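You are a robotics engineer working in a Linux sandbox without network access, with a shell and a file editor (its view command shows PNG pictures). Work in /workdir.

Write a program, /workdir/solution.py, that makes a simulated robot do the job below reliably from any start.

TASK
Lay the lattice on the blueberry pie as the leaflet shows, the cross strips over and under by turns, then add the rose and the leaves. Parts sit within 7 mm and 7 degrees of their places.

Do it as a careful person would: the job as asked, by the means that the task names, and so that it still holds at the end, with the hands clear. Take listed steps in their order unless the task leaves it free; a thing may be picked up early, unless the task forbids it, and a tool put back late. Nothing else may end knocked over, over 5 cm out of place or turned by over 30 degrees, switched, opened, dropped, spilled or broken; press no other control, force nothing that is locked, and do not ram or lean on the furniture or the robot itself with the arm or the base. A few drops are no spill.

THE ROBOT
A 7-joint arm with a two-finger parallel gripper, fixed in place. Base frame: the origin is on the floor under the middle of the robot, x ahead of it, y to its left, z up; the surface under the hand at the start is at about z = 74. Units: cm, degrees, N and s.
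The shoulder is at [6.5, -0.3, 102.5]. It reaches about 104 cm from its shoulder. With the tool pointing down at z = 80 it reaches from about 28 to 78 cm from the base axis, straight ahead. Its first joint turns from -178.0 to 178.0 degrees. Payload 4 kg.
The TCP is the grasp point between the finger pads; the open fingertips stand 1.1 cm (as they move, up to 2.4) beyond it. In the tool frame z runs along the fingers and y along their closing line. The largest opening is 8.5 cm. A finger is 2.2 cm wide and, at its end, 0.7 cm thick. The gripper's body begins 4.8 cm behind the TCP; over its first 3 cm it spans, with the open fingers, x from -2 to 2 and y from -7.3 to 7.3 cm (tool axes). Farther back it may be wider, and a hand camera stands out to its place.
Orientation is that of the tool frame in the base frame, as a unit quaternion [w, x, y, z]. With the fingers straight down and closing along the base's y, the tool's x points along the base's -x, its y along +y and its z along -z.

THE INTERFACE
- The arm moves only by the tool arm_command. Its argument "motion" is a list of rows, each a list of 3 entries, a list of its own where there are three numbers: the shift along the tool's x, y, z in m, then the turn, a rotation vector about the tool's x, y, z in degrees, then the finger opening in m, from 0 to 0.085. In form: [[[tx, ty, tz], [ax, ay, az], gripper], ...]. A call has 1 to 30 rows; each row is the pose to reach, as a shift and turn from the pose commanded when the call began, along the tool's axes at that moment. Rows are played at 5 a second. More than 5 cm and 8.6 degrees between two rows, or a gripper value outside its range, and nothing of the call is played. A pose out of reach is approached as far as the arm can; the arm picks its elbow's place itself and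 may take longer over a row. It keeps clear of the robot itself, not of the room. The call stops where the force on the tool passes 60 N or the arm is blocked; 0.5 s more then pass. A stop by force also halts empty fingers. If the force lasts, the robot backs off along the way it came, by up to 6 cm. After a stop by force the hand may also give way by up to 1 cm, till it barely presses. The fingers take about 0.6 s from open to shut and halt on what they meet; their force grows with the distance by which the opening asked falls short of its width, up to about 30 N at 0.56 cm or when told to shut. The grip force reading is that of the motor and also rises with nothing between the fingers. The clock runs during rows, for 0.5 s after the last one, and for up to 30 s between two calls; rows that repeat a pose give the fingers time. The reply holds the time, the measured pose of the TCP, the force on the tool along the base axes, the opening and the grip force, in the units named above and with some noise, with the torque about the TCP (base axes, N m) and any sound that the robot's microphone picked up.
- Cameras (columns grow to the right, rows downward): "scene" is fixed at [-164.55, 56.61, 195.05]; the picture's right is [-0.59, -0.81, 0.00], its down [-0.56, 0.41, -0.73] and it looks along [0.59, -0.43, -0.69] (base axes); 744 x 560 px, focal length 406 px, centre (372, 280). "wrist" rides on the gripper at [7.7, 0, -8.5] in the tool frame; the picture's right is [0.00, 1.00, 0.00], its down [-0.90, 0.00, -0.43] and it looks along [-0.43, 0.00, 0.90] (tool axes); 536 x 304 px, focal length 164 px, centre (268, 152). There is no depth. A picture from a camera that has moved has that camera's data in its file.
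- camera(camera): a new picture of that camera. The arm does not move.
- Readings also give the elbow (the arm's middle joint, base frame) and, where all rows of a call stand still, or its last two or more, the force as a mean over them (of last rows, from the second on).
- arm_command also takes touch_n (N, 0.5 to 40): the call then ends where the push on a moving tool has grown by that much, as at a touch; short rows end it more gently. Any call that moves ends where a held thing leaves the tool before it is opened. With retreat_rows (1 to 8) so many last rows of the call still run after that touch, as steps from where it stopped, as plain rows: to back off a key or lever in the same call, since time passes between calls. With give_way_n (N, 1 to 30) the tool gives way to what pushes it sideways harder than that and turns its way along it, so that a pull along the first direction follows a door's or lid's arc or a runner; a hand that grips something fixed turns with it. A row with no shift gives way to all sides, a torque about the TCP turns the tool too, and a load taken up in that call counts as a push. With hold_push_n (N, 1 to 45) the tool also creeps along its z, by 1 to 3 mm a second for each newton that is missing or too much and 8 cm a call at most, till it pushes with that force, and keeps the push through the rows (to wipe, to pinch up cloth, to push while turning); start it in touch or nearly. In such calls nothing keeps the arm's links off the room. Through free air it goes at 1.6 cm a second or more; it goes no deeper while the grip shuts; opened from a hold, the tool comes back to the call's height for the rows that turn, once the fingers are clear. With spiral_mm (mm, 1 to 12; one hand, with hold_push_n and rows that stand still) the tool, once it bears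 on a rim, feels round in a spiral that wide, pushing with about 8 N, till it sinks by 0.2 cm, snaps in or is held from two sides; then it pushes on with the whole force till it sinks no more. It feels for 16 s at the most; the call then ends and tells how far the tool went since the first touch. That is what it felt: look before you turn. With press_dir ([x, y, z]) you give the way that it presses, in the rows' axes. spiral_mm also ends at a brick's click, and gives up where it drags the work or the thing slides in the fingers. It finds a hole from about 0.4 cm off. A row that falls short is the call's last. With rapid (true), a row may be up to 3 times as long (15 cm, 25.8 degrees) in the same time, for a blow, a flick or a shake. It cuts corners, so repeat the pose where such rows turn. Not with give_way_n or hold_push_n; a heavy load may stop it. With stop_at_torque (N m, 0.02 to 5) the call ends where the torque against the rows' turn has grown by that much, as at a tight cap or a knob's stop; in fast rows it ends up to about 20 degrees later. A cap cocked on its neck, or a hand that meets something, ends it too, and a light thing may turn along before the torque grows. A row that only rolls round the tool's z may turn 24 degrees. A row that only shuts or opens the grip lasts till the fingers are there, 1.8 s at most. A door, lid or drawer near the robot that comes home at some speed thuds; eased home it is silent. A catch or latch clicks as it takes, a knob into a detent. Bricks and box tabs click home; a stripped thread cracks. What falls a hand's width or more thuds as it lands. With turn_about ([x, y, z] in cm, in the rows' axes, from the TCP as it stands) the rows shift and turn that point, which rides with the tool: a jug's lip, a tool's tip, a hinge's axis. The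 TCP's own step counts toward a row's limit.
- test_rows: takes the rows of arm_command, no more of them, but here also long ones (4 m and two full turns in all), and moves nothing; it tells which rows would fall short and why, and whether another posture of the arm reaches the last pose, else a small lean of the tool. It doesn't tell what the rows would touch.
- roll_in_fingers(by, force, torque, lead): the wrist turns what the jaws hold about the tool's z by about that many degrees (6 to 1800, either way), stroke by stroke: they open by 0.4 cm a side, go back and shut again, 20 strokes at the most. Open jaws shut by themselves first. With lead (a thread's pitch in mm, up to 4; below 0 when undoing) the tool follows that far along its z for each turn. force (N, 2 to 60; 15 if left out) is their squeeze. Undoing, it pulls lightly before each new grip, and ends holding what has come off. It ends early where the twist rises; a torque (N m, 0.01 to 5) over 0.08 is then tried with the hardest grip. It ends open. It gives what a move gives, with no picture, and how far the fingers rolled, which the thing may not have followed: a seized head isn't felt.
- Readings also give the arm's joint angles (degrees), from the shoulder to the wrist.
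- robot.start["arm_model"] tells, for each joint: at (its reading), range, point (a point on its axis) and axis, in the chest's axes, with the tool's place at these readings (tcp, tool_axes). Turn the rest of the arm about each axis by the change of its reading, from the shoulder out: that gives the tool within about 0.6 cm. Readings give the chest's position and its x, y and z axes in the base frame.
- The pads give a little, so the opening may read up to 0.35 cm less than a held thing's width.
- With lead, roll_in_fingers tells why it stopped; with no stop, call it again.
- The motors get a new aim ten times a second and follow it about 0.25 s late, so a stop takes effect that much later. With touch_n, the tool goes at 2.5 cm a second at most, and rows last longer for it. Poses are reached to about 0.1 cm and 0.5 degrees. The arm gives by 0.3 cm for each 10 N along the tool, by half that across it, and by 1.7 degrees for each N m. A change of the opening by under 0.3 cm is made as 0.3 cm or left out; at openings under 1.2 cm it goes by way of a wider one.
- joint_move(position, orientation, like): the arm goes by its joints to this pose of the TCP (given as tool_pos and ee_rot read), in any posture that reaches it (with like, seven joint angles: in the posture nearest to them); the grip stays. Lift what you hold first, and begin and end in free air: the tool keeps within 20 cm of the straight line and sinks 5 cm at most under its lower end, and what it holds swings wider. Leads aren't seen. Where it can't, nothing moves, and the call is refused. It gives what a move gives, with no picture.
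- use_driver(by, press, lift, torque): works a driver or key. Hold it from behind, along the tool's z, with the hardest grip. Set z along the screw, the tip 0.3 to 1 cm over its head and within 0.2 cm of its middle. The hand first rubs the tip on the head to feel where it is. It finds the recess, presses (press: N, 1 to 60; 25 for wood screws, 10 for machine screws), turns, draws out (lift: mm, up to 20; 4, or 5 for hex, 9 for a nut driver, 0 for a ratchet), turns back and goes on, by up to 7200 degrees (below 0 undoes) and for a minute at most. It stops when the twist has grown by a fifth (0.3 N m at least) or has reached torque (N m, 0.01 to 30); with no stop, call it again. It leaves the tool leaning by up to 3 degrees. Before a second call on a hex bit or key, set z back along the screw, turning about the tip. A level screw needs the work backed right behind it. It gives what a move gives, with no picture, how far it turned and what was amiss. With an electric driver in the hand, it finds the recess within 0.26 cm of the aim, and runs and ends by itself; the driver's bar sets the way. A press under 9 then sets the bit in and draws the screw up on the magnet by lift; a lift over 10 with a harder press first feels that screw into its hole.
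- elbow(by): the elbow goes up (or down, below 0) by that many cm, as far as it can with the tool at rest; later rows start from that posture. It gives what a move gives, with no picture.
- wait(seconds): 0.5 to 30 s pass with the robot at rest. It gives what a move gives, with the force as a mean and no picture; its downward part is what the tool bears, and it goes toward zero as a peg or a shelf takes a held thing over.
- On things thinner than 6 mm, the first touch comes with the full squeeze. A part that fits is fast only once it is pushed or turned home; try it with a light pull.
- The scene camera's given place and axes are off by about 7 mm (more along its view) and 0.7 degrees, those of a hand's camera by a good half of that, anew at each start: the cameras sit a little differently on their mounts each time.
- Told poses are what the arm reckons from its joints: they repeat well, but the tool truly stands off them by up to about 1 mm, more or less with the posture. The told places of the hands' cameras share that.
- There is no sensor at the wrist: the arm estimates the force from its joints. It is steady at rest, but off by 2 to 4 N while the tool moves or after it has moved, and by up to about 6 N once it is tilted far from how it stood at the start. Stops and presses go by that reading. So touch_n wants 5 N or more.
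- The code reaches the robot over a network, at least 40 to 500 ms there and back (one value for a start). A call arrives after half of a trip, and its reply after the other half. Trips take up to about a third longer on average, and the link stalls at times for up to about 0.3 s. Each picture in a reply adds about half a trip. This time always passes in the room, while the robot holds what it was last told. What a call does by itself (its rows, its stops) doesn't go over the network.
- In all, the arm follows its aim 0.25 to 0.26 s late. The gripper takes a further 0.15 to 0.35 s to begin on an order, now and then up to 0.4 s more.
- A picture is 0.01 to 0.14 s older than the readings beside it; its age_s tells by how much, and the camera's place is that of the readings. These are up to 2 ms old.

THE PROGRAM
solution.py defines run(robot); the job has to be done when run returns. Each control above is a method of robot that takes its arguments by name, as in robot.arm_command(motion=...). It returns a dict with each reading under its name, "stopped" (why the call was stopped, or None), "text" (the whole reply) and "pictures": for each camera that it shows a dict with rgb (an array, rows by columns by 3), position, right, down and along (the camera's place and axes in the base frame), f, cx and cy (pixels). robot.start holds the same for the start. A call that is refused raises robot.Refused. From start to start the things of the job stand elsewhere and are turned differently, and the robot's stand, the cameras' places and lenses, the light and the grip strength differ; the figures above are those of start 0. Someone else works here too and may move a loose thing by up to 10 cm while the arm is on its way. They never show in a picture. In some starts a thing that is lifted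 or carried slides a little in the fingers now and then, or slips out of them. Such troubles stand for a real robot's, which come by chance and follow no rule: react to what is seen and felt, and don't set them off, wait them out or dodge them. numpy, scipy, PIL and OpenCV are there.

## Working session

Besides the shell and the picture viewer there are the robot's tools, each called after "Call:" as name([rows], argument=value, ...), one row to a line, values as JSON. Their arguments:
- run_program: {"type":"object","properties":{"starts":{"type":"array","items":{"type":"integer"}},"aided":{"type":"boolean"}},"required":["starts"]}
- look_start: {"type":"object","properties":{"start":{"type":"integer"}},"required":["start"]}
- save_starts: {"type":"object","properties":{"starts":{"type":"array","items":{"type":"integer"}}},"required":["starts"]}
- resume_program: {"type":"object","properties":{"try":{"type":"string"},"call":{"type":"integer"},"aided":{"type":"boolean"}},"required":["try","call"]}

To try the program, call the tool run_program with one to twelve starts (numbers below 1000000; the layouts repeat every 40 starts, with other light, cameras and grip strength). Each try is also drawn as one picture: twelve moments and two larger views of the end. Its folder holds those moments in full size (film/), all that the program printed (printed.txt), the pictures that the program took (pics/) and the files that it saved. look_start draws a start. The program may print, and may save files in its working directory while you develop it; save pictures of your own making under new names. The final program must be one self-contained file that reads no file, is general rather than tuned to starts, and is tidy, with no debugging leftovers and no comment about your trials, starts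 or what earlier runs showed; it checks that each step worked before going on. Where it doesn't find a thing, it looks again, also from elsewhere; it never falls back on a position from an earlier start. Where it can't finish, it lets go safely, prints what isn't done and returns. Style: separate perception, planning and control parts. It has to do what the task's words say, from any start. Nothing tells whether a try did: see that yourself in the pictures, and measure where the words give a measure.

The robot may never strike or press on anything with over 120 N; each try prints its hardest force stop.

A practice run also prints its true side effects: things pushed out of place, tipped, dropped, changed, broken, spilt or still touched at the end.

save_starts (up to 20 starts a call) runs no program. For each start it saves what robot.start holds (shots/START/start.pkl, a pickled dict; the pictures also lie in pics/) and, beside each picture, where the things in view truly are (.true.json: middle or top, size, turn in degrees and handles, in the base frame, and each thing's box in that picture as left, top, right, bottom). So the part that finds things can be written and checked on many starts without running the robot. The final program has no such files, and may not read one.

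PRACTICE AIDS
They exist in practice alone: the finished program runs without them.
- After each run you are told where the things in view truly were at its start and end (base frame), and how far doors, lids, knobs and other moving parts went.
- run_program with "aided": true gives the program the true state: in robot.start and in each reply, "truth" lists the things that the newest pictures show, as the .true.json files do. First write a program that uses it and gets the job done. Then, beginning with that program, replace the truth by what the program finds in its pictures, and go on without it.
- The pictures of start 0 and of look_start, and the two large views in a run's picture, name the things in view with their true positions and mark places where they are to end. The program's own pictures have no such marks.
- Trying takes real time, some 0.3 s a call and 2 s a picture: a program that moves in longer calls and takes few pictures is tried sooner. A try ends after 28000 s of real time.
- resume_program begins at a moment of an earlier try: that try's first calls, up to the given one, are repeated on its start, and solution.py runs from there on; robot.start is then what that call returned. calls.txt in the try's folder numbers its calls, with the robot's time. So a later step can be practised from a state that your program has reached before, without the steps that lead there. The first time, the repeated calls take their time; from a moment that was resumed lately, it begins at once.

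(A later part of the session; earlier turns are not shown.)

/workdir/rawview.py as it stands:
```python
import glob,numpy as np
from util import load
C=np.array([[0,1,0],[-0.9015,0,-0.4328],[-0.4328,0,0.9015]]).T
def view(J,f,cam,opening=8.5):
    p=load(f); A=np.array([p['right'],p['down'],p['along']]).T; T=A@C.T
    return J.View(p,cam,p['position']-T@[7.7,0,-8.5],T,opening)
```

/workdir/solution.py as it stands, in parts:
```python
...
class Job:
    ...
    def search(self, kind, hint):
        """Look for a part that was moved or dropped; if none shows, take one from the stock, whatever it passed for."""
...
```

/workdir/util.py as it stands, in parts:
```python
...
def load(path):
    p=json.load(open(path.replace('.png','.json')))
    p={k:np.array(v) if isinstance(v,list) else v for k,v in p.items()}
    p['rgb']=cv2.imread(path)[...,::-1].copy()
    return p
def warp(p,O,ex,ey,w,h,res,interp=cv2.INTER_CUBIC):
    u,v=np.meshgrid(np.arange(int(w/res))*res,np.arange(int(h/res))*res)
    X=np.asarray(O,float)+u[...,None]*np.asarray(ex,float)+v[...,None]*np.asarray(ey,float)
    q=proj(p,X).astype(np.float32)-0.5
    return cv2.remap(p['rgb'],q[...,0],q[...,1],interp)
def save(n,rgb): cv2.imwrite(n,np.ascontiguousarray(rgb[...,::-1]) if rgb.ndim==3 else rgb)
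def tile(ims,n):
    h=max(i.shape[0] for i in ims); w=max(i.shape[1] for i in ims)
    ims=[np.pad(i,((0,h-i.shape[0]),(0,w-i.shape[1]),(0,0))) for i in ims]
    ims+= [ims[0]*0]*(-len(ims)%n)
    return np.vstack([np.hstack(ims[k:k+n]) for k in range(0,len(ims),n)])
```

Call:
run_program(starts=[41006,41041,41084,41127,41170,41213,41256,41299,41342,41385,41428,41477])

```text
start 41006: the program ran to its end; ended at 413 s after 260 calls; force stops 0; side effects: none; picture: runs/055_start41006/film.png
truly, at the start (base frame, cm): short frozen strip middle [39.8, -39.6, 75.2], turned -1.0 degrees; long frozen strip middle [40.0, -29.6, 75.2], turned -1.0 degrees; short frozen strip middle [39.9, -34.6, 75.2], turned -1.0 degrees; short frozen strip middle [44.2, 42.0, 75.2], turned 1.0 degrees; long frozen strip middle [40.1, -24.6, 75.2], turned -1.0 degrees; long frozen strip middle [40.2, -19.6, 75.2], turned -1.0 degrees; long frozen strip middle [44.3, 32.0, 75.2], turned 1.0 degrees; short frozen strip middle [44.3, 37.0, 75.2], turned 1.0 degrees; long frozen strip middle [44.4, 27.0, 75.2], turned 1.0 degrees; long frozen strip middle [44.5, 22.0, 75.2], turned 1.0 degrees; pastry leaf middle [61.0, 39.7, 75.2], turned -89.0 degrees; pastry leaf middle [61.1, 32.3, 75.2], turned -89.0 degrees; pastry leaf middle [61.3, 24.9, 75.2], turned -89.0 degrees; pastry leaf middle [57.0, -22.5, 75.2], turned -91.0 degrees; pastry leaf middle [56.8, -29.9, 75.2], turned -91.0 degrees; pastry leaf middle [56.7, -37.3, 75.2], turned -91.0 degrees
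truly, at the end (base frame, cm): short frozen strip middle [37.9, 1.6, 79.5], turned 90.0 degrees; long frozen strip middle [46.6, -2.9, 80.0], turned 0.0 degrees; short frozen strip middle [46.6, -7.4, 79.0], turned 0.0 degrees; short frozen strip middle [55.3, 1.6, 79.5], turned 90.0 degrees; long frozen strip middle [42.1, 1.5, 79.5], turned 90.0 degrees; long frozen strip middle [46.6, 1.5, 79.5], turned 90.0 degrees; long frozen strip middle [46.6, 5.9, 80.0], turned 0.0 degrees; short frozen strip middle [46.6, 10.3, 79.0], turned 0.0 degrees; long frozen strip middle [50.9, 1.6, 79.5], turned 90.0 degrees; long frozen strip middle [46.6, 1.6, 79.0], turned 0.0 degrees; pastry leaf middle [46.6, -2.9, 80.5], turned 90.0 degrees; pastry leaf middle [46.5, 6.0, 80.5], turned -92.0 degrees; pastry leaf middle [53.2, 5.9, 80.5], turned -147.0 degrees; pastry leaf middle [39.9, 5.9, 80.5], turned -34.0 degrees; pastry leaf middle [39.9, -2.9, 80.5], turned 35.0 degrees; pastry leaf middle [53.2, -3.0, 80.5], turned -31.0 degrees
The lattice, the rose and the leaves are in place.

start 41041: the program ran to its end; ended at 403 s after 257 calls; force stops 0; side effects: none; picture: runs/055_start41041/film.png
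truly, at the start (base frame, cm): short frozen strip middle [55.6, 13.8, 75.2], turned 44.0 degrees; long frozen strip middle [48.7, 21.0, 75.2], turned 44.0 degrees; short frozen strip middle [52.1, 17.4, 75.2], turned 44.0 degrees; short frozen strip middle [-1.1, 72.8, 75.2], turned 47.0 degrees; long frozen strip middle [45.2, 24.6, 75.2], turned 44.0 degrees; long frozen strip middle [41.8, 28.2, 75.2], turned 44.0 degrees; long frozen strip middle [6.2, 65.9, 75.2], turned 47.0 degrees; short frozen strip middle [2.5, 69.4, 75.2], turned 47.0 degrees; long frozen strip middle [9.8, 62.5, 75.2], turned 47.0 degrees; long frozen strip middle [13.5, 59.1, 75.2], turned 47.0 degrees; pastry leaf middle [12.3, 83.2, 75.2], turned -43.0 degrees; pastry leaf middle [17.7, 78.2, 75.2], turned -43.0 degrees; pastry leaf middle [23.1, 73.1, 75.2], turned -43.0 degrees; pastry leaf middle [55.7, 37.9, 75.2], turned -46.0 degrees; pastry leaf middle [60.8, 32.6, 75.2], turned -46.0 degrees; pastry leaf middle [65.9, 27.2, 75.2], turned -46.0 degrees
truly, at the end (base frame, cm): short frozen strip middle [25.5, 41.9, 79.5], turned 135.0 degrees; long frozen strip middle [35.0, 45.0, 80.0], turned 45.0 degrees; short frozen strip middle [38.1, 42.0, 79.0], turned 45.0 degrees; short frozen strip middle [38.0, 54.4, 79.5], turned 135.0 degrees; long frozen strip middle [28.7, 45.0, 79.5], turned 136.0 degrees; long frozen strip middle [31.9, 48.1, 79.5], turned 135.0 degrees; long frozen strip middle [28.7, 51.2, 80.0], turned 45.0 degrees; short frozen strip middle [25.7, 54.4, 79.0], turned 45.0 degrees; long frozen strip middle [34.9, 51.1, 79.5], turned 135.0 degrees; long frozen strip middle [31.8, 48.1, 79.0], turned 45.0 degrees; pastry leaf middle [34.9, 45.1,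 80.5], turned -47.0 degrees; pastry leaf middle [28.8, 51.3, 80.5], turned -44.0 degrees; pastry leaf middle [39.7, 49.6, 80.5], turned -168.0 degrees; pastry leaf middle [24.2, 46.5, 80.5], turned 12.0 degrees; pastry leaf middle [30.2, 40.3, 80.5], turned 78.0 degrees; pastry leaf middle [33.3, 55.9, 80.5], turned 80.0 degrees
The lattice, the rose and the leaves are in place.

start 41084: the program ran to its end; ended at 459 s after 259 calls; force stops 0; side effects: none; picture: runs/055_start41084/film.png
truly, at the start (base frame, cm): short frozen strip middle [67.3, 9.6, 75.2], turned 45.0 degrees; long frozen strip middle [60.2, 16.7, 75.2], turned 45.0 degrees; short frozen strip middle [63.7, 13.2, 75.2], turned 45.0 degrees; short frozen strip middle [6.5, 67.3, 75.2], turned 45.0 degrees; long frozen strip middle [56.7, 20.2, 75.2], turned 45.0 degrees; long frozen strip middle [53.1, 23.8, 75.2], turned 45.0 degrees; long frozen strip middle [13.5, 60.2, 75.2], turned 45.0 degrees; short frozen strip middle [10.0, 63.8, 75.2], turned 45.0 degrees; long frozen strip middle [17.0, 56.7, 75.2], turned 45.0 degrees; long frozen strip middle [20.6, 53.1, 75.2], turned 45.0 degrees; pastry leaf middle [20.2, 77.3, 75.2], turned -45.0 degrees; pastry leaf middle [25.4, 72.1, 75.2], turned -45.0 degrees; pastry leaf middle [30.6, 66.8, 75.2], turned -45.0 degrees; pastry leaf middle [66.9, 33.8, 75.2], turned -45.0 degrees; pastry leaf middle [72.1, 28.6, 75.2], turned -45.0 degrees; pastry leaf middle [77.3, 23.3, 75.2], turned -45.0 degrees
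truly, at the end (base frame, cm): short frozen strip middle [32.6, 34.8, 79.5], turned 135.0 degrees; long frozen strip middle [42.0, 38.0, 80.0], turned 45.0 degrees; short frozen strip middle [45.2, 34.9, 79.0], turned 45.0 degrees; short frozen strip middle [45.0, 47.4, 79.5], turned 135.0 degrees; long frozen strip middle [35.7, 38.0, 79.5], turned 135.0 degrees; long frozen strip middle [38.8, 41.1, 79.5], turned 135.0 degrees; long frozen strip middle [35.8, 44.1, 80.0], turned 46.0 degrees; short frozen strip middle [32.7, 47.3, 79.0], turned 45.0 degrees; long frozen strip middle [42.0, 44.1, 79.5], turned 135.0 degrees; long frozen strip middle [38.8, 41.1, 79.0], turned 45.0 degrees; pastry leaf middle [42.0, 38.0, 80.5], turned -47.0 degrees; pastry leaf middle [46.6, 42.7, 80.5], turned -168.0 degrees; pastry leaf middle [37.3, 33.3, 80.5], turned -102.0 degrees; pastry leaf middle [31.2, 39.5, 80.5], turned 12.0 degrees; pastry leaf middle [40.4, 49.0, 80.5], turned 78.0 degrees; pastry leaf middle [35.7, 44.3, 80.5], turned 135.0 degrees
The lattice, the rose and the leaves are in place.

start 41127: the program ran to its end; ended at 390 s after 257 calls; force stops 0; side effects: none; picture: runs/055_start41127/film.png
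truly, at the start (base frame, cm): short frozen strip middle [58.2, 8.8, 75.2], turned 45.0 degrees; long frozen strip middle [51.1, 15.8, 75.2], turned 45.0 degrees; short frozen strip middle [54.6, 12.3, 75.2], turned 45.0 degrees; short frozen strip middle [1.4, 67.7, 75.2], turned 43.0 degrees; long frozen strip middle [47.5, 19.4, 75.2], turned 45.0 degrees; long frozen strip middle [44.0, 22.9, 75.2], turned 45.0 degrees; long frozen strip middle [8.3, 60.4, 75.2], turned 43.0 degrees; short frozen strip middle [4.9, 64.0, 75.2], turned 43.0 degrees; long frozen strip middle [11.8, 56.8, 75.2], turned 43.0 degrees; long frozen strip middle [15.2, 53.2, 75.2], turned 43.0 degrees; pastry leaf middle [15.4, 77.3, 75.2], turned -47.0 degrees; pastry leaf middle [20.5, 72.0, 75.2], turned -47.0 degrees; pastry leaf middle [25.6, 66.6, 75.2], turned -47.0 degrees; pastry leaf middle [57.6, 33.0, 75.2], turned -45.0 degrees; pastry leaf middle [62.9, 27.8, 75.2], turned -45.0 degrees; pastry leaf middle [68.1, 22.6, 75.2], turned -45.0 degrees
truly, at the end (base frame, cm): short frozen strip middle [25.6, 34.8, 79.5], turned 135.0 degrees; long frozen strip middle [35.0, 37.9, 80.0], turned 45.0 degrees; short frozen strip middle [38.1, 34.9, 79.0], turned 45.0 degrees; short frozen strip middle [38.0, 47.3, 79.5], turned 135.0 degrees; long frozen strip middle [28.8, 37.9, 79.5], turned 135.0 degrees; long frozen strip middle [31.9, 41.1, 79.5], turned 135.0 degrees; long frozen strip middle [28.7, 44.2, 80.0], turned 45.0 degrees; short frozen strip middle [25.7, 47.3, 79.0], turned 45.0 degrees; long frozen strip middle [34.9, 44.1, 79.5], turned 135.0 degrees; long frozen strip middle [31.8, 41.1, 79.0], turned 45.0 degrees; pastry leaf middle [34.9, 38.0, 80.5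], turned -45.0 degrees; pastry leaf middle [28.7, 44.2, 80.5], turned -44.0 degrees; pastry leaf middle [39.7, 42.6, 80.5], turned -170.0 degrees; pastry leaf middle [24.1, 39.5, 80.5], turned 11.0 degrees; pastry leaf middle [30.3, 33.2, 80.5], turned 80.0 degrees; pastry leaf middle [33.4, 48.8, 80.5], turned 78.0 degrees
The lattice, the rose and the leaves are in place.

start 41170: the program ran to its end; ended at 421 s after 259 calls; force stops 0; side effects: none; picture: runs/055_start41170/film.png
truly, at the start (base frame, cm): short frozen strip middle [52.2, -34.9, 75.2], turned 4.0 degrees; long frozen strip middle [51.5, -24.9, 75.2], turned 4.0 degrees; short frozen strip middle [51.8, -29.9, 75.2], turned 4.0 degrees; short frozen strip middle [53.1, 46.0, 75.2], turned -2.0 degrees; long frozen strip middle [51.2, -19.9, 75.2], turned 4.0 degrees; long frozen strip middle [50.8, -15.0, 75.2], turned 4.0 degrees; long frozen strip middle [52.8, 36.0, 75.2], turned -2.0 degrees; short frozen strip middle [52.9, 41.0, 75.2], turned -2.0 degrees; long frozen strip middle [52.6, 31.0, 75.2], turned -2.0 degrees; long frozen strip middle [52.5, 26.0, 75.2], turned -2.0 degrees; pastry leaf middle [69.8, 42.9, 75.2], turned -92.0 degrees; pastry leaf middle [69.6, 35.5, 75.2], turned -92.0 degrees; pastry leaf middle [69.3, 28.1, 75.2], turned -92.0 degrees; pastry leaf middle [67.7, -16.4, 75.2], turned -86.0 degrees; pastry leaf middle [68.3, -23.8, 75.2], turned -86.0 degrees; pastry leaf middle [68.8, -31.2, 75.2], turned -86.0 degrees
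truly, at the end (base frame, cm): short frozen strip middle [47.8, 6.5, 79.5], turned 90.0 degrees; long frozen strip middle [56.6, 2.1, 80.0], turned 0.0 degrees; short frozen strip middle [56.6, -2.3, 79.0], turned 0.0 degrees; short frozen strip middle [65.3, 6.4, 79.5], turned 90.0 degrees; long frozen strip middle [52.1, 6.5, 79.5], turned 90.0 degrees; long frozen strip middle [56.6, 6.5, 79.5], turned 90.0 degrees; long frozen strip middle [56.5, 10.9, 80.0], turned 0.0 degrees; short frozen strip middle [56.5, 15.3, 79.0], turned 0.0 degrees; long frozen strip middle [60.8, 6.4, 79.5], turned 89.0 degrees; long frozen strip middle [56.6, 6.5, 79.0], turned 0.0 degrees; pastry leaf middle [56.6, 2.1, 80.5], turned -91.0 degrees; pastry leaf middle [56.5, 10.9, 80.5], turned -92.0 degrees; pastry leaf middle [63.1, 10.9, 80.5], turned -146.0 degrees; pastry leaf middle [49.9, 10.9, 80.5], turned -35.0 degrees; pastry leaf middle [49.9, 2.1, 80.5], turned 33.0 degrees; pastry leaf middle [63.1, 2.0, 80.5], turned -31.0 degrees
The lattice, the rose and the leaves are in place.

start 41213: the program ran to its end; ended at 402 s after 259 calls; force stops 0; side effects: none; picture: runs/055_start41213/film.png
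truly, at the start (base frame, cm): short frozen strip middle [50.2, -27.9, 75.2], turned 0.0 degrees; long frozen strip middle [50.2, -17.9, 75.2], turned 0.0 degrees; short frozen strip middle [50.2, -22.9, 75.2], turned 0.0 degrees; short frozen strip middle [45.6, 51.6, 75.2], turned -1.0 degrees; long frozen strip middle [50.3, -12.9, 75.2], turned 0.0 degrees; long frozen strip middle [50.3, -7.9, 75.2], turned 0.0 degrees; long frozen strip middle [45.5, 41.6, 75.2], turned -1.0 degrees; short frozen strip middle [45.5, 46.6, 75.2], turned -1.0 degrees; long frozen strip middle [45.4, 36.6, 75.2], turned -1.0 degrees; long frozen strip middle [45.4, 31.6, 75.2], turned -1.0 degrees; pastry leaf middle [62.3, 48.9, 75.2], turned -91.0 degrees; pastry leaf middle [62.3, 41.5, 75.2], turned -91.0 degrees; pastry leaf middle [62.2, 34.1, 75.2], turned -91.0 degrees; pastry leaf middle [67.1, -10.5, 75.2], turned -90.0 degrees; pastry leaf middle [67.0, -17.9, 75.2], turned -90.0 degrees; pastry leaf middle [67.0, -25.3, 75.2], turned -90.0 degrees
truly, at the end (base frame, cm): short frozen strip middle [60.4, 11.5, 79.5], turned 90.0 degrees; long frozen strip middle [51.5, 7.1, 80.0], turned 0.0 degrees; short frozen strip middle [51.7, 2.6, 79.0], turned 0.0 degrees; short frozen strip middle [42.7, 11.5, 79.5], turned 90.0 degrees; long frozen strip middle [55.9, 11.4, 79.5], turned 90.0 degrees; long frozen strip middle [51.6, 11.5, 79.0], turned 0.0 degrees; long frozen strip middle [51.5, 15.9, 80.0], turned 0.0 degrees; short frozen strip middle [51.6, 20.2, 79.0], turned 0.0 degrees; long frozen strip middle [47.1, 11.5, 79.5], turned 90.0 degrees; long frozen strip middle [51.5, 11.5, 79.5], turned 90.0 degrees; pastry leaf middle [51.6, 7.1, 80.5], turned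 -89.0 degrees; pastry leaf middle [51.5, 15.9, 80.5], turned -92.0 degrees; pastry leaf middle [58.2, 15.9, 80.5], turned -148.0 degrees; pastry leaf middle [44.8, 15.9, 80.5], turned -31.0 degrees; pastry leaf middle [45.0, 7.2, 80.5], turned 34.0 degrees; pastry leaf middle [58.1, 7.1, 80.5], turned -33.0 degrees
The lattice, the rose and the leaves are in place.

start 41256: the program ran to its end; ended at 454 s after 258 calls; force stops 0; side effects: none; picture: runs/055_start41256/film.png
truly, at the start (base frame, cm): short frozen strip middle [60.8, 4.1, 75.2], turned 50.0 degrees; long frozen strip middle [53.2, 10.6, 75.2], turned 50.0 degrees; short frozen strip middle [57.0, 7.3, 75.2], turned 50.0 degrees; short frozen strip middle [2.1, 62.6, 75.2], turned 44.0 degrees; long frozen strip middle [49.4, 13.8, 75.2], turned 50.0 degrees; long frozen strip middle [45.6, 17.1, 75.2], turned 50.0 degrees; long frozen strip middle [9.0, 55.4, 75.2], turned 44.0 degrees; short frozen strip middle [5.6, 59.0, 75.2], turned 44.0 degrees; long frozen strip middle [12.5, 51.8, 75.2], turned 44.0 degrees; long frozen strip middle [16.0, 48.2, 75.2], turned 44.0 degrees; pastry leaf middle [16.0, 72.4, 75.2], turned -46.0 degrees; pastry leaf middle [21.1, 67.1, 75.2], turned -46.0 degrees; pastry leaf middle [26.3, 61.8, 75.2], turned -46.0 degrees; pastry leaf middle [58.5, 28.2, 75.2], turned -40.0 degrees; pastry leaf middle [64.1, 23.4, 75.2], turned -40.0 degrees; pastry leaf middle [69.7, 18.6, 75.2], turned -40.0 degrees
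truly, at the end (base frame, cm): short frozen strip middle [29.1, 31.4, 79.5], turned 135.0 degrees; long frozen strip middle [38.5, 34.3, 80.0], turned 45.0 degrees; short frozen strip middle [41.7, 31.4, 79.0], turned 45.0 degrees; short frozen strip middle [41.5, 43.7, 79.5], turned 135.0 degrees; long frozen strip middle [32.2, 34.4, 79.5], turned 135.0 degrees; long frozen strip middle [35.4, 37.5, 79.5], turned 135.0 degrees; long frozen strip middle [32.2, 40.6, 80.0], turned 45.0 degrees; short frozen strip middle [29.1, 43.7, 79.0], turned 45.0 degrees; long frozen strip middle [38.4, 40.7, 79.5], turned 135.0 degrees; long frozen strip middle [35.3, 37.5, 79.0], turned 45.0 degrees; pastry leaf middle [38.4, 34.5, 80.5], turned -45.0 degrees; pastry leaf middle [32.2, 40.7, 80.5], turned -47.0 degrees; pastry leaf middle [36.9, 45.3, 80.5], turned -103.0 degrees; pastry leaf middle [27.6, 36.0, 80.5], turned 11.0 degrees; pastry leaf middle [33.7, 29.8, 80.5], turned 80.0 degrees; pastry leaf middle [43.1, 39.1, 80.5], turned 12.0 degrees
The lattice, the rose and the leaves are in place.

start 41299: the program ran to its end; ended at 437 s after 258 calls; force stops 0; side effects: none; picture: runs/055_start41299/film.png
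truly, at the start (base frame, cm): short frozen strip middle [37.2, -35.5, 75.2], turned 5.0 degrees; long frozen strip middle [36.4, -25.5, 75.2], turned 5.0 degrees; short frozen strip middle [36.8, -30.5, 75.2], turned 5.0 degrees; short frozen strip middle [34.1, 46.3, 75.2], turned -1.0 degrees; long frozen strip middle [36.0, -20.6, 75.2], turned 5.0 degrees; long frozen strip middle [35.6, -15.6, 75.2], turned 5.0 degrees; long frozen strip middle [33.9, 36.3, 75.2], turned -1.0 degrees; short frozen strip middle [34.0, 41.3, 75.2], turned -1.0 degrees; long frozen strip middle [33.8, 31.3, 75.2], turned -1.0 degrees; long frozen strip middle [33.7, 26.3, 75.2], turned -1.0 degrees; pastry leaf middle [50.8, 43.3, 75.2], turned -91.0 degrees; pastry leaf middle [50.7, 35.9, 75.2], turned -91.0 degrees; pastry leaf middle [50.5, 28.5, 75.2], turned -91.0 degrees; pastry leaf middle [52.5, -16.8, 75.2], turned -85.0 degrees; pastry leaf middle [53.1, -24.2, 75.2], turned -85.0 degrees; pastry leaf middle [53.7, -31.6, 75.2], turned -85.0 degrees
truly, at the end (base frame, cm): short frozen strip middle [32.7, 6.6, 79.5], turned 90.0 degrees; long frozen strip middle [41.6, 2.1, 80.0], turned 0.0 degrees; short frozen strip middle [41.5, -2.3, 79.0], turned 0.0 degrees; short frozen strip middle [50.4, 6.6, 79.5], turned 90.0 degrees; long frozen strip middle [37.1, 6.5, 79.5], turned 90.0 degrees; long frozen strip middle [41.5, 6.5, 79.5], turned 90.0 degrees; long frozen strip middle [41.6, 10.9, 80.0], turned 0.0 degrees; short frozen strip middle [41.6, 15.3, 79.0], turned 0.0 degrees; long frozen strip middle [46.0, 6.6, 79.5], turned 90.0 degrees; long frozen strip middle [41.5, 6.6, 79.0], turned 0.0 degrees; pastry leaf middle [41.5, 2.2, 80.5], turned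 -91.0 degrees; pastry leaf middle [41.6, 11.0, 80.5], turned -89.0 degrees; pastry leaf middle [35.0, 2.1, 80.5], turned -148.0 degrees; pastry leaf middle [35.0, 10.9, 80.5], turned -33.0 degrees; pastry leaf middle [48.2, 11.0, 80.5], turned 33.0 degrees; pastry leaf middle [48.2, 2.1, 80.5], turned -32.0 degrees
The lattice, the rose and the leaves are in place.

start 41342: the program ran to its end; ended at 369 s after 257 calls; force stops 0; side effects: none; picture: runs/055_start41342/film.png
truly, at the start (base frame, cm): short frozen strip middle [46.5, -29.1, 75.2], turned 1.0 degrees; long frozen strip middle [46.3, -19.1, 75.2], turned 1.0 degrees; short frozen strip middle [46.4, -24.1, 75.2], turned 1.0 degrees; short frozen strip middle [47.9, 52.5, 75.2], turned 0.0 degrees; long frozen strip middle [46.2, -14.1, 75.2], turned 1.0 degrees; long frozen strip middle [46.1, -9.1, 75.2], turned 1.0 degrees; long frozen strip middle [47.9, 42.5, 75.2], turned 0.0 degrees; short frozen strip middle [47.9, 47.5, 75.2], turned 0.0 degrees; long frozen strip middle [47.9, 37.5, 75.2], turned 0.0 degrees; long frozen strip middle [47.9, 32.5, 75.2], turned 0.0 degrees; pastry leaf middle [64.7, 49.9, 75.2], turned -90.0 degrees; pastry leaf middle [64.7, 42.5, 75.2], turned -90.0 degrees; pastry leaf middle [64.7, 35.1, 75.2], turned -90.0 degrees; pastry leaf middle [63.0, -11.3, 75.2], turned -89.0 degrees; pastry leaf middle [63.1, -18.7, 75.2], turned -89.0 degrees; pastry leaf middle [63.3, -26.1, 75.2], turned -89.0 degrees
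truly, at the end (base frame, cm): short frozen strip middle [42.7, 11.5, 79.5], turned 90.0 degrees; long frozen strip middle [51.6, 7.1, 80.0], turned 0.0 degrees; short frozen strip middle [51.7, 2.7, 79.0], turned 0.0 degrees; short frozen strip middle [60.3, 11.6, 79.5], turned 90.0 degrees; long frozen strip middle [47.2, 11.5, 79.5], turned 90.0 degrees; long frozen strip middle [51.6, 11.5, 79.0], turned 0.0 degrees; long frozen strip middle [51.5, 15.9, 80.0], turned -1.0 degrees; short frozen strip middle [51.7, 20.3, 79.0], turned 0.0 degrees; long frozen strip middle [55.9, 11.5, 79.5], turned 90.0 degrees; long frozen strip middle [51.6, 11.5, 79.5], turned 90.0 degrees; pastry leaf middle [51.5, 7.2, 80.5], turned -92.0 degrees; pastry leaf middle [51.5, 15.9, 80.5], turned -89.0 degrees; pastry leaf middle [58.2, 7.0, 80.5], turned 144.0 degrees; pastry leaf middle [45.0, 15.9, 80.5], turned -33.0 degrees; pastry leaf middle [44.9, 7.0, 80.5], turned 33.0 degrees; pastry leaf middle [58.1, 15.9, 80.5], turned 33.0 degrees
The lattice, the rose and the leaves are in place.

start 41385: the program ran to its end; ended at 411 s after 257 calls; force stops 0; side effects: none; picture: runs/055_start41385/film.png
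truly, at the start (base frame, cm): short frozen strip middle [56.2, 8.9, 75.2], turned 41.0 degrees; long frozen strip middle [49.6, 16.4, 75.2], turned 41.0 degrees; short frozen strip middle [52.9, 12.7, 75.2], turned 41.0 degrees; short frozen strip middle [-0.3, 65.9, 75.2], turned 49.0 degrees; long frozen strip middle [46.4, 20.2, 75.2], turned 41.0 degrees; long frozen strip middle [43.1, 24.0, 75.2], turned 41.0 degrees; long frozen strip middle [7.3, 59.4, 75.2], turned 49.0 degrees; short frozen strip middle [3.5, 62.6, 75.2], turned 49.0 degrees; long frozen strip middle [11.1, 56.1, 75.2], turned 49.0 degrees; long frozen strip middle [14.9, 52.9, 75.2], turned 49.0 degrees; pastry leaf middle [12.6, 76.9, 75.2], turned -41.0 degrees; pastry leaf middle [18.2, 72.1, 75.2], turned -41.0 degrees; pastry leaf middle [23.9, 67.3, 75.2], turned -41.0 degrees; pastry leaf middle [57.5, 33.0, 75.2], turned -49.0 degrees; pastry leaf middle [62.4, 27.4, 75.2], turned -49.0 degrees; pastry leaf middle [67.2, 21.8, 75.2], turned -49.0 degrees
truly, at the end (base frame, cm): short frozen strip middle [38.0, 47.3, 79.5], turned 135.0 degrees; long frozen strip middle [35.0, 37.8, 80.0], turned 45.0 degrees; short frozen strip middle [38.1, 34.8, 79.0], turned 45.0 degrees; short frozen strip middle [25.7, 34.7, 79.5], turned 135.0 degrees; long frozen strip middle [35.0, 44.1, 79.5], turned 135.0 degrees; long frozen strip middle [31.9, 41.0, 79.0], turned 45.0 degrees; long frozen strip middle [28.8, 44.1, 80.0], turned 45.0 degrees; short frozen strip middle [25.7, 47.3, 79.0], turned 45.0 degrees; long frozen strip middle [28.7, 38.0, 79.5], turned 135.0 degrees; long frozen strip middle [31.8, 41.1, 79.5], turned 135.0 degrees; pastry leaf middle [34.9, 37.9,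 80.5], turned -46.0 degrees; pastry leaf middle [28.7, 44.1, 80.5], turned -44.0 degrees; pastry leaf middle [39.6, 42.6, 80.5], turned -170.0 degrees; pastry leaf middle [24.1, 39.4, 80.5], turned 11.0 degrees; pastry leaf middle [30.3, 33.2, 80.5], turned 79.0 degrees; pastry leaf middle [33.3, 48.8, 80.5], turned 80.0 degrees
The lattice, the rose and the leaves are in place.

start 41428: the program ran to its end; ended at 398 s after 257 calls; force stops 0; side effects: none; picture: runs/055_start41428/film.png
truly, at the start (base frame, cm): short frozen strip middle [43.0, -29.2, 75.2], turned -2.0 degrees; long frozen strip middle [43.3, -19.2, 75.2], turned -2.0 degrees; short frozen strip middle [43.2, -24.2, 75.2], turned -2.0 degrees; short frozen strip middle [41.2, 51.7, 75.2], turned 0.0 degrees; long frozen strip middle [43.5, -14.2, 75.2], turned -2.0 degrees; long frozen strip middle [43.6, -9.2, 75.2], turned -2.0 degrees; long frozen strip middle [41.2, 41.7, 75.2], turned 0.0 degrees; short frozen strip middle [41.2, 46.7, 75.2], turned 0.0 degrees; long frozen strip middle [41.2, 36.7, 75.2], turned 0.0 degrees; long frozen strip middle [41.2, 31.7, 75.2], turned 0.0 degrees; pastry leaf middle [58.0, 49.1, 75.2], turned -90.0 degrees; pastry leaf middle [58.0, 41.7, 75.2], turned -90.0 degrees; pastry leaf middle [58.0, 34.3, 75.2], turned -90.0 degrees; pastry leaf middle [60.3, -12.3, 75.2], turned -92.0 degrees; pastry leaf middle [60.1, -19.7, 75.2], turned -92.0 degrees; pastry leaf middle [59.9, -27.1, 75.2], turned -92.0 degrees
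truly, at the end (base frame, cm): short frozen strip middle [55.4, 11.5, 79.5], turned 90.0 degrees; long frozen strip middle [46.7, 7.1, 80.0], turned 0.0 degrees; short frozen strip middle [46.5, 2.7, 79.0], turned 0.0 degrees; short frozen strip middle [37.8, 11.5, 79.5], turned 90.0 degrees; long frozen strip middle [50.9, 11.5, 79.5], turned 90.0 degrees; long frozen strip middle [46.5, 11.5, 79.5], turned 90.0 degrees; long frozen strip middle [46.5, 15.9, 80.0], turned 0.0 degrees; short frozen strip middle [46.6, 20.3, 79.0], turned -1.0 degrees; long frozen strip middle [42.1, 11.3, 79.5], turned 90.0 degrees; long frozen strip middle [46.5, 11.4, 79.0], turned 0.0 degrees; pastry leaf middle [46.7, 7.2, 80.5], turned -92.0 degrees; pastry leaf middle [46.6, 15.9, 80.5], turned -91.0 degrees; pastry leaf middle [53.2, 7.1, 80.5], turned 145.0 degrees; pastry leaf middle [39.9, 15.9, 80.5], turned -34.0 degrees; pastry leaf middle [39.9, 7.1, 80.5], turned 36.0 degrees; pastry leaf middle [53.1, 15.9, 80.5], turned 33.0 degrees
The lattice, the rose and the leaves are in place.

start 41477: the program ran to its end; ended at 377 s after 260 calls; force stops 0; side effects: none; picture: runs/055_start41477/film.png
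truly, at the start (base frame, cm): short frozen strip middle [39.1, -40.1, 75.2], turned -3.0 degrees; long frozen strip middle [39.6, -30.1, 75.2], turned -3.0 degrees; short frozen strip middle [39.3, -35.1, 75.2], turned -3.0 degrees; short frozen strip middle [44.3, 41.1, 75.2], turned -2.0 degrees; long frozen strip middle [39.8, -25.1, 75.2], turned -3.0 degrees; long frozen strip middle [40.1, -20.1, 75.2], turned -3.0 degrees; long frozen strip middle [44.0, 31.1, 75.2], turned -2.0 degrees; short frozen strip middle [44.2, 36.1, 75.2], turned -2.0 degrees; long frozen strip middle [43.9, 26.1, 75.2], turned -2.0 degrees; long frozen strip middle [43.7, 21.1, 75.2], turned -2.0 degrees; pastry leaf middle [61.0, 38.0, 75.2], turned -92.0 degrees; pastry leaf middle [60.8, 30.6, 75.2], turned -92.0 degrees; pastry leaf middle [60.6, 23.2, 75.2], turned -92.0 degrees; pastry leaf middle [56.7, -23.6, 75.2], turned -93.0 degrees; pastry leaf middle [56.3, -31.0, 75.2], turned -93.0 degrees; pastry leaf middle [56.0, -38.4, 75.2], turned -93.0 degrees
truly, at the end (base frame, cm): short frozen strip middle [37.7, 1.5, 79.5], turned 90.0 degrees; long frozen strip middle [46.6, -3.0, 80.0], turned 0.0 degrees; short frozen strip middle [46.6, -7.4, 79.0], turned 0.0 degrees; short frozen strip middle [55.3, 1.5, 79.5], turned 90.0 degrees; long frozen strip middle [42.1, 1.5, 79.5], turned 90.0 degrees; long frozen strip middle [46.5, 1.6, 79.5], turned 90.0 degrees; long frozen strip middle [46.5, 5.9, 80.0], turned 0.0 degrees; short frozen strip middle [46.5, 10.2, 79.0], turned 0.0 degrees; long frozen strip middle [50.9, 1.5, 79.5], turned 90.0 degrees; long frozen strip middle [46.5, 1.5, 79.0], turned 0.0 degrees; pastry leaf middle [46.5, -3.0, 80.5],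 turned 91.0 degrees; pastry leaf middle [53.1, -3.0, 80.5], turned 146.0 degrees; pastry leaf middle [53.2, 5.9, 80.5], turned -145.0 degrees; pastry leaf middle [39.9, 5.8, 80.5], turned -33.0 degrees; pastry leaf middle [40.0, -3.0, 80.5], turned 33.0 degrees; pastry leaf middle [46.5, 5.9, 80.5], turned 90.0 degrees
The lattice, the rose and the leaves are in place.
```

```bash
cd /workdir && export OMP_NUM_THREADS=1 OPENBLAS_NUM_THREADS=1 && python3 rawstock.py 055 > v/055.txt; python3 - <<'P'
import glob,cv2,re,numpy as np
from util import *
mid={41006:(46.6,1.55,0),41041:(31.85,48.1,45),41084:(38.8,41.1,45),41127:(31.85,41.1,45),41170:(56.6,6.5,0),41213:(51.55,11.5,0),41256:(35.35,37.5,45),41299:(41.5,6.55,0),41342:(51.6,11.5,0),41385:(31.85,41.05,45),41428:(46.5,11.45,0),41477:(46.5,1.55,0)}
for l in open('v/055.txt'):
    s=int(l[:5]); x,y,sup=map(float,re.search(r'rose (\S+) (\S+) sup (\S+)',l).groups())
    print(s,l[6:21],'rose off by %.1f mm'%(10*np.hypot(x-mid[s][0],y-mid[s][1])),'support',sup)
ims=[]
for s,(x,y,a) in mid.items():
    p=load(sorted(glob.glob(f'runs/055_start{s}/pics/*_wrist.png'))[-2]); a=np.radians(a); ex=np.array([np.sin(a),-np.cos(a),0]); ey=np.array([-np.cos(a),-np.sin(a),0])
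    im=warp(p,np.array([x,y,81.1])-14*ex-14*ey,ex,ey,28,28,0.085).copy(); cv2.putText(im,str(s),(4,16),0,0.55,(255,0,0),2); ims.append(im)
save('v/final12b.png',tile(ims,4))
P
cmp solution.py runs/055_start41477/solution.py && echo "solution.py is the tested file"
```

```text
41006 long 6 short 4  rose off by 0.5 mm support 0.93
41041 long 6 short 4  rose off by 1.2 mm support 0.93
41084 long 6 short 4  rose off by 0.9 mm support 0.96
41127 long 6 short 4  rose off by 1.6 mm support 0.96
41170 long 6 short 4  rose off by 1.5 mm support 1.0
41213 long 6 short 4  rose off by 0.7 mm support 0.98
41256 long 6 short 4  rose off by 1.0 mm support 0.98
41299 long 6 short 4  rose off by 0.9 mm support 0.95
41342 long 6 short 4  rose off by 0.3 mm support 0.99
41385 long 6 short 4  rose off by 1.2 mm support 0.99
41428 long 6 short 4  rose off by 1.6 mm support 0.97
41477 long 6 short 4  rose off by 2.0 mm support 0.99
solution.py is the tested file
```

View /workdir/v/final12b.png

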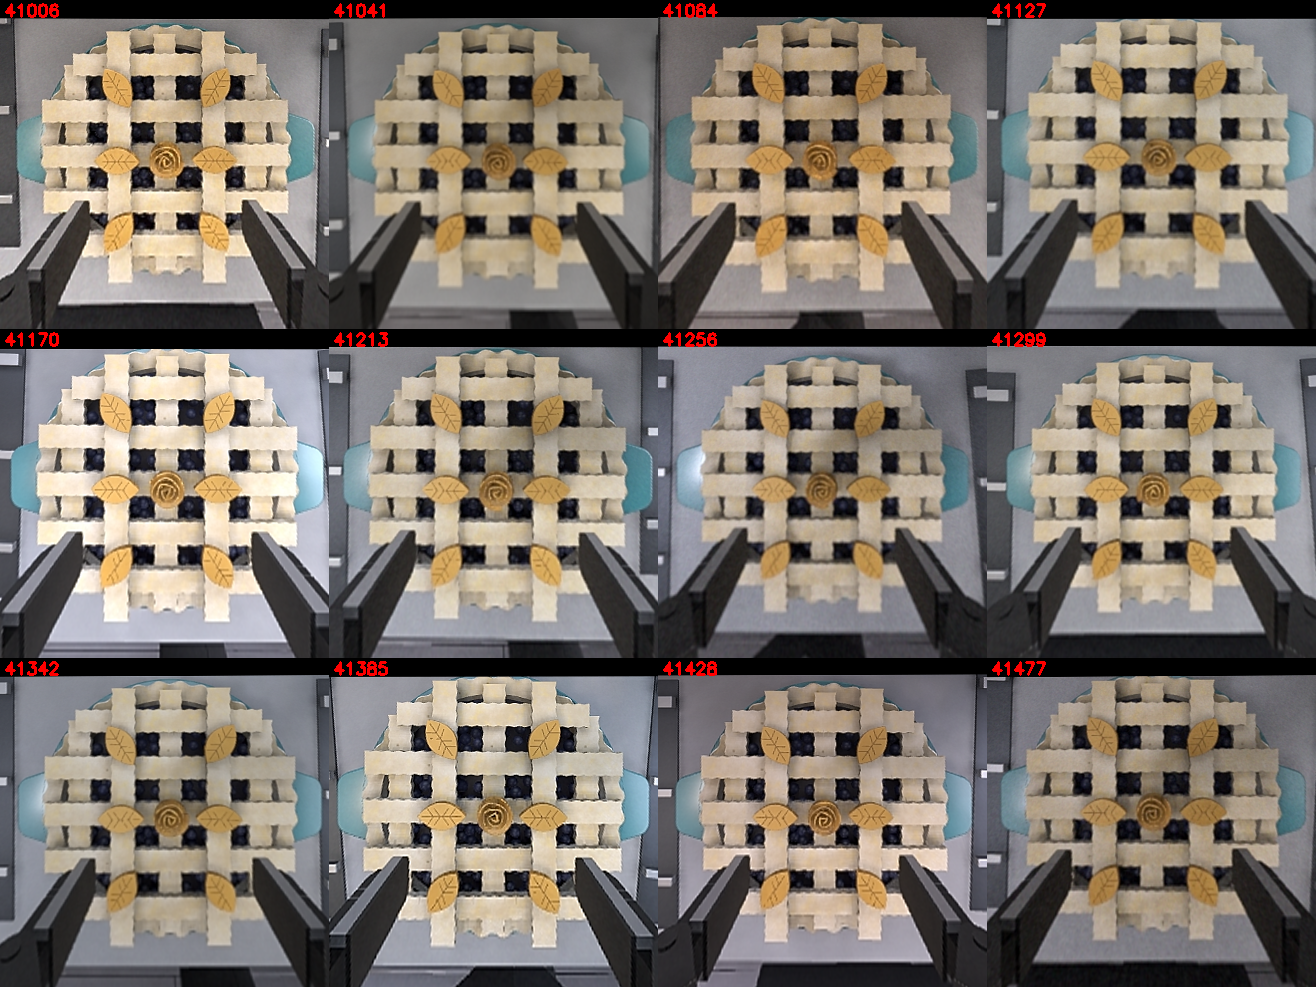

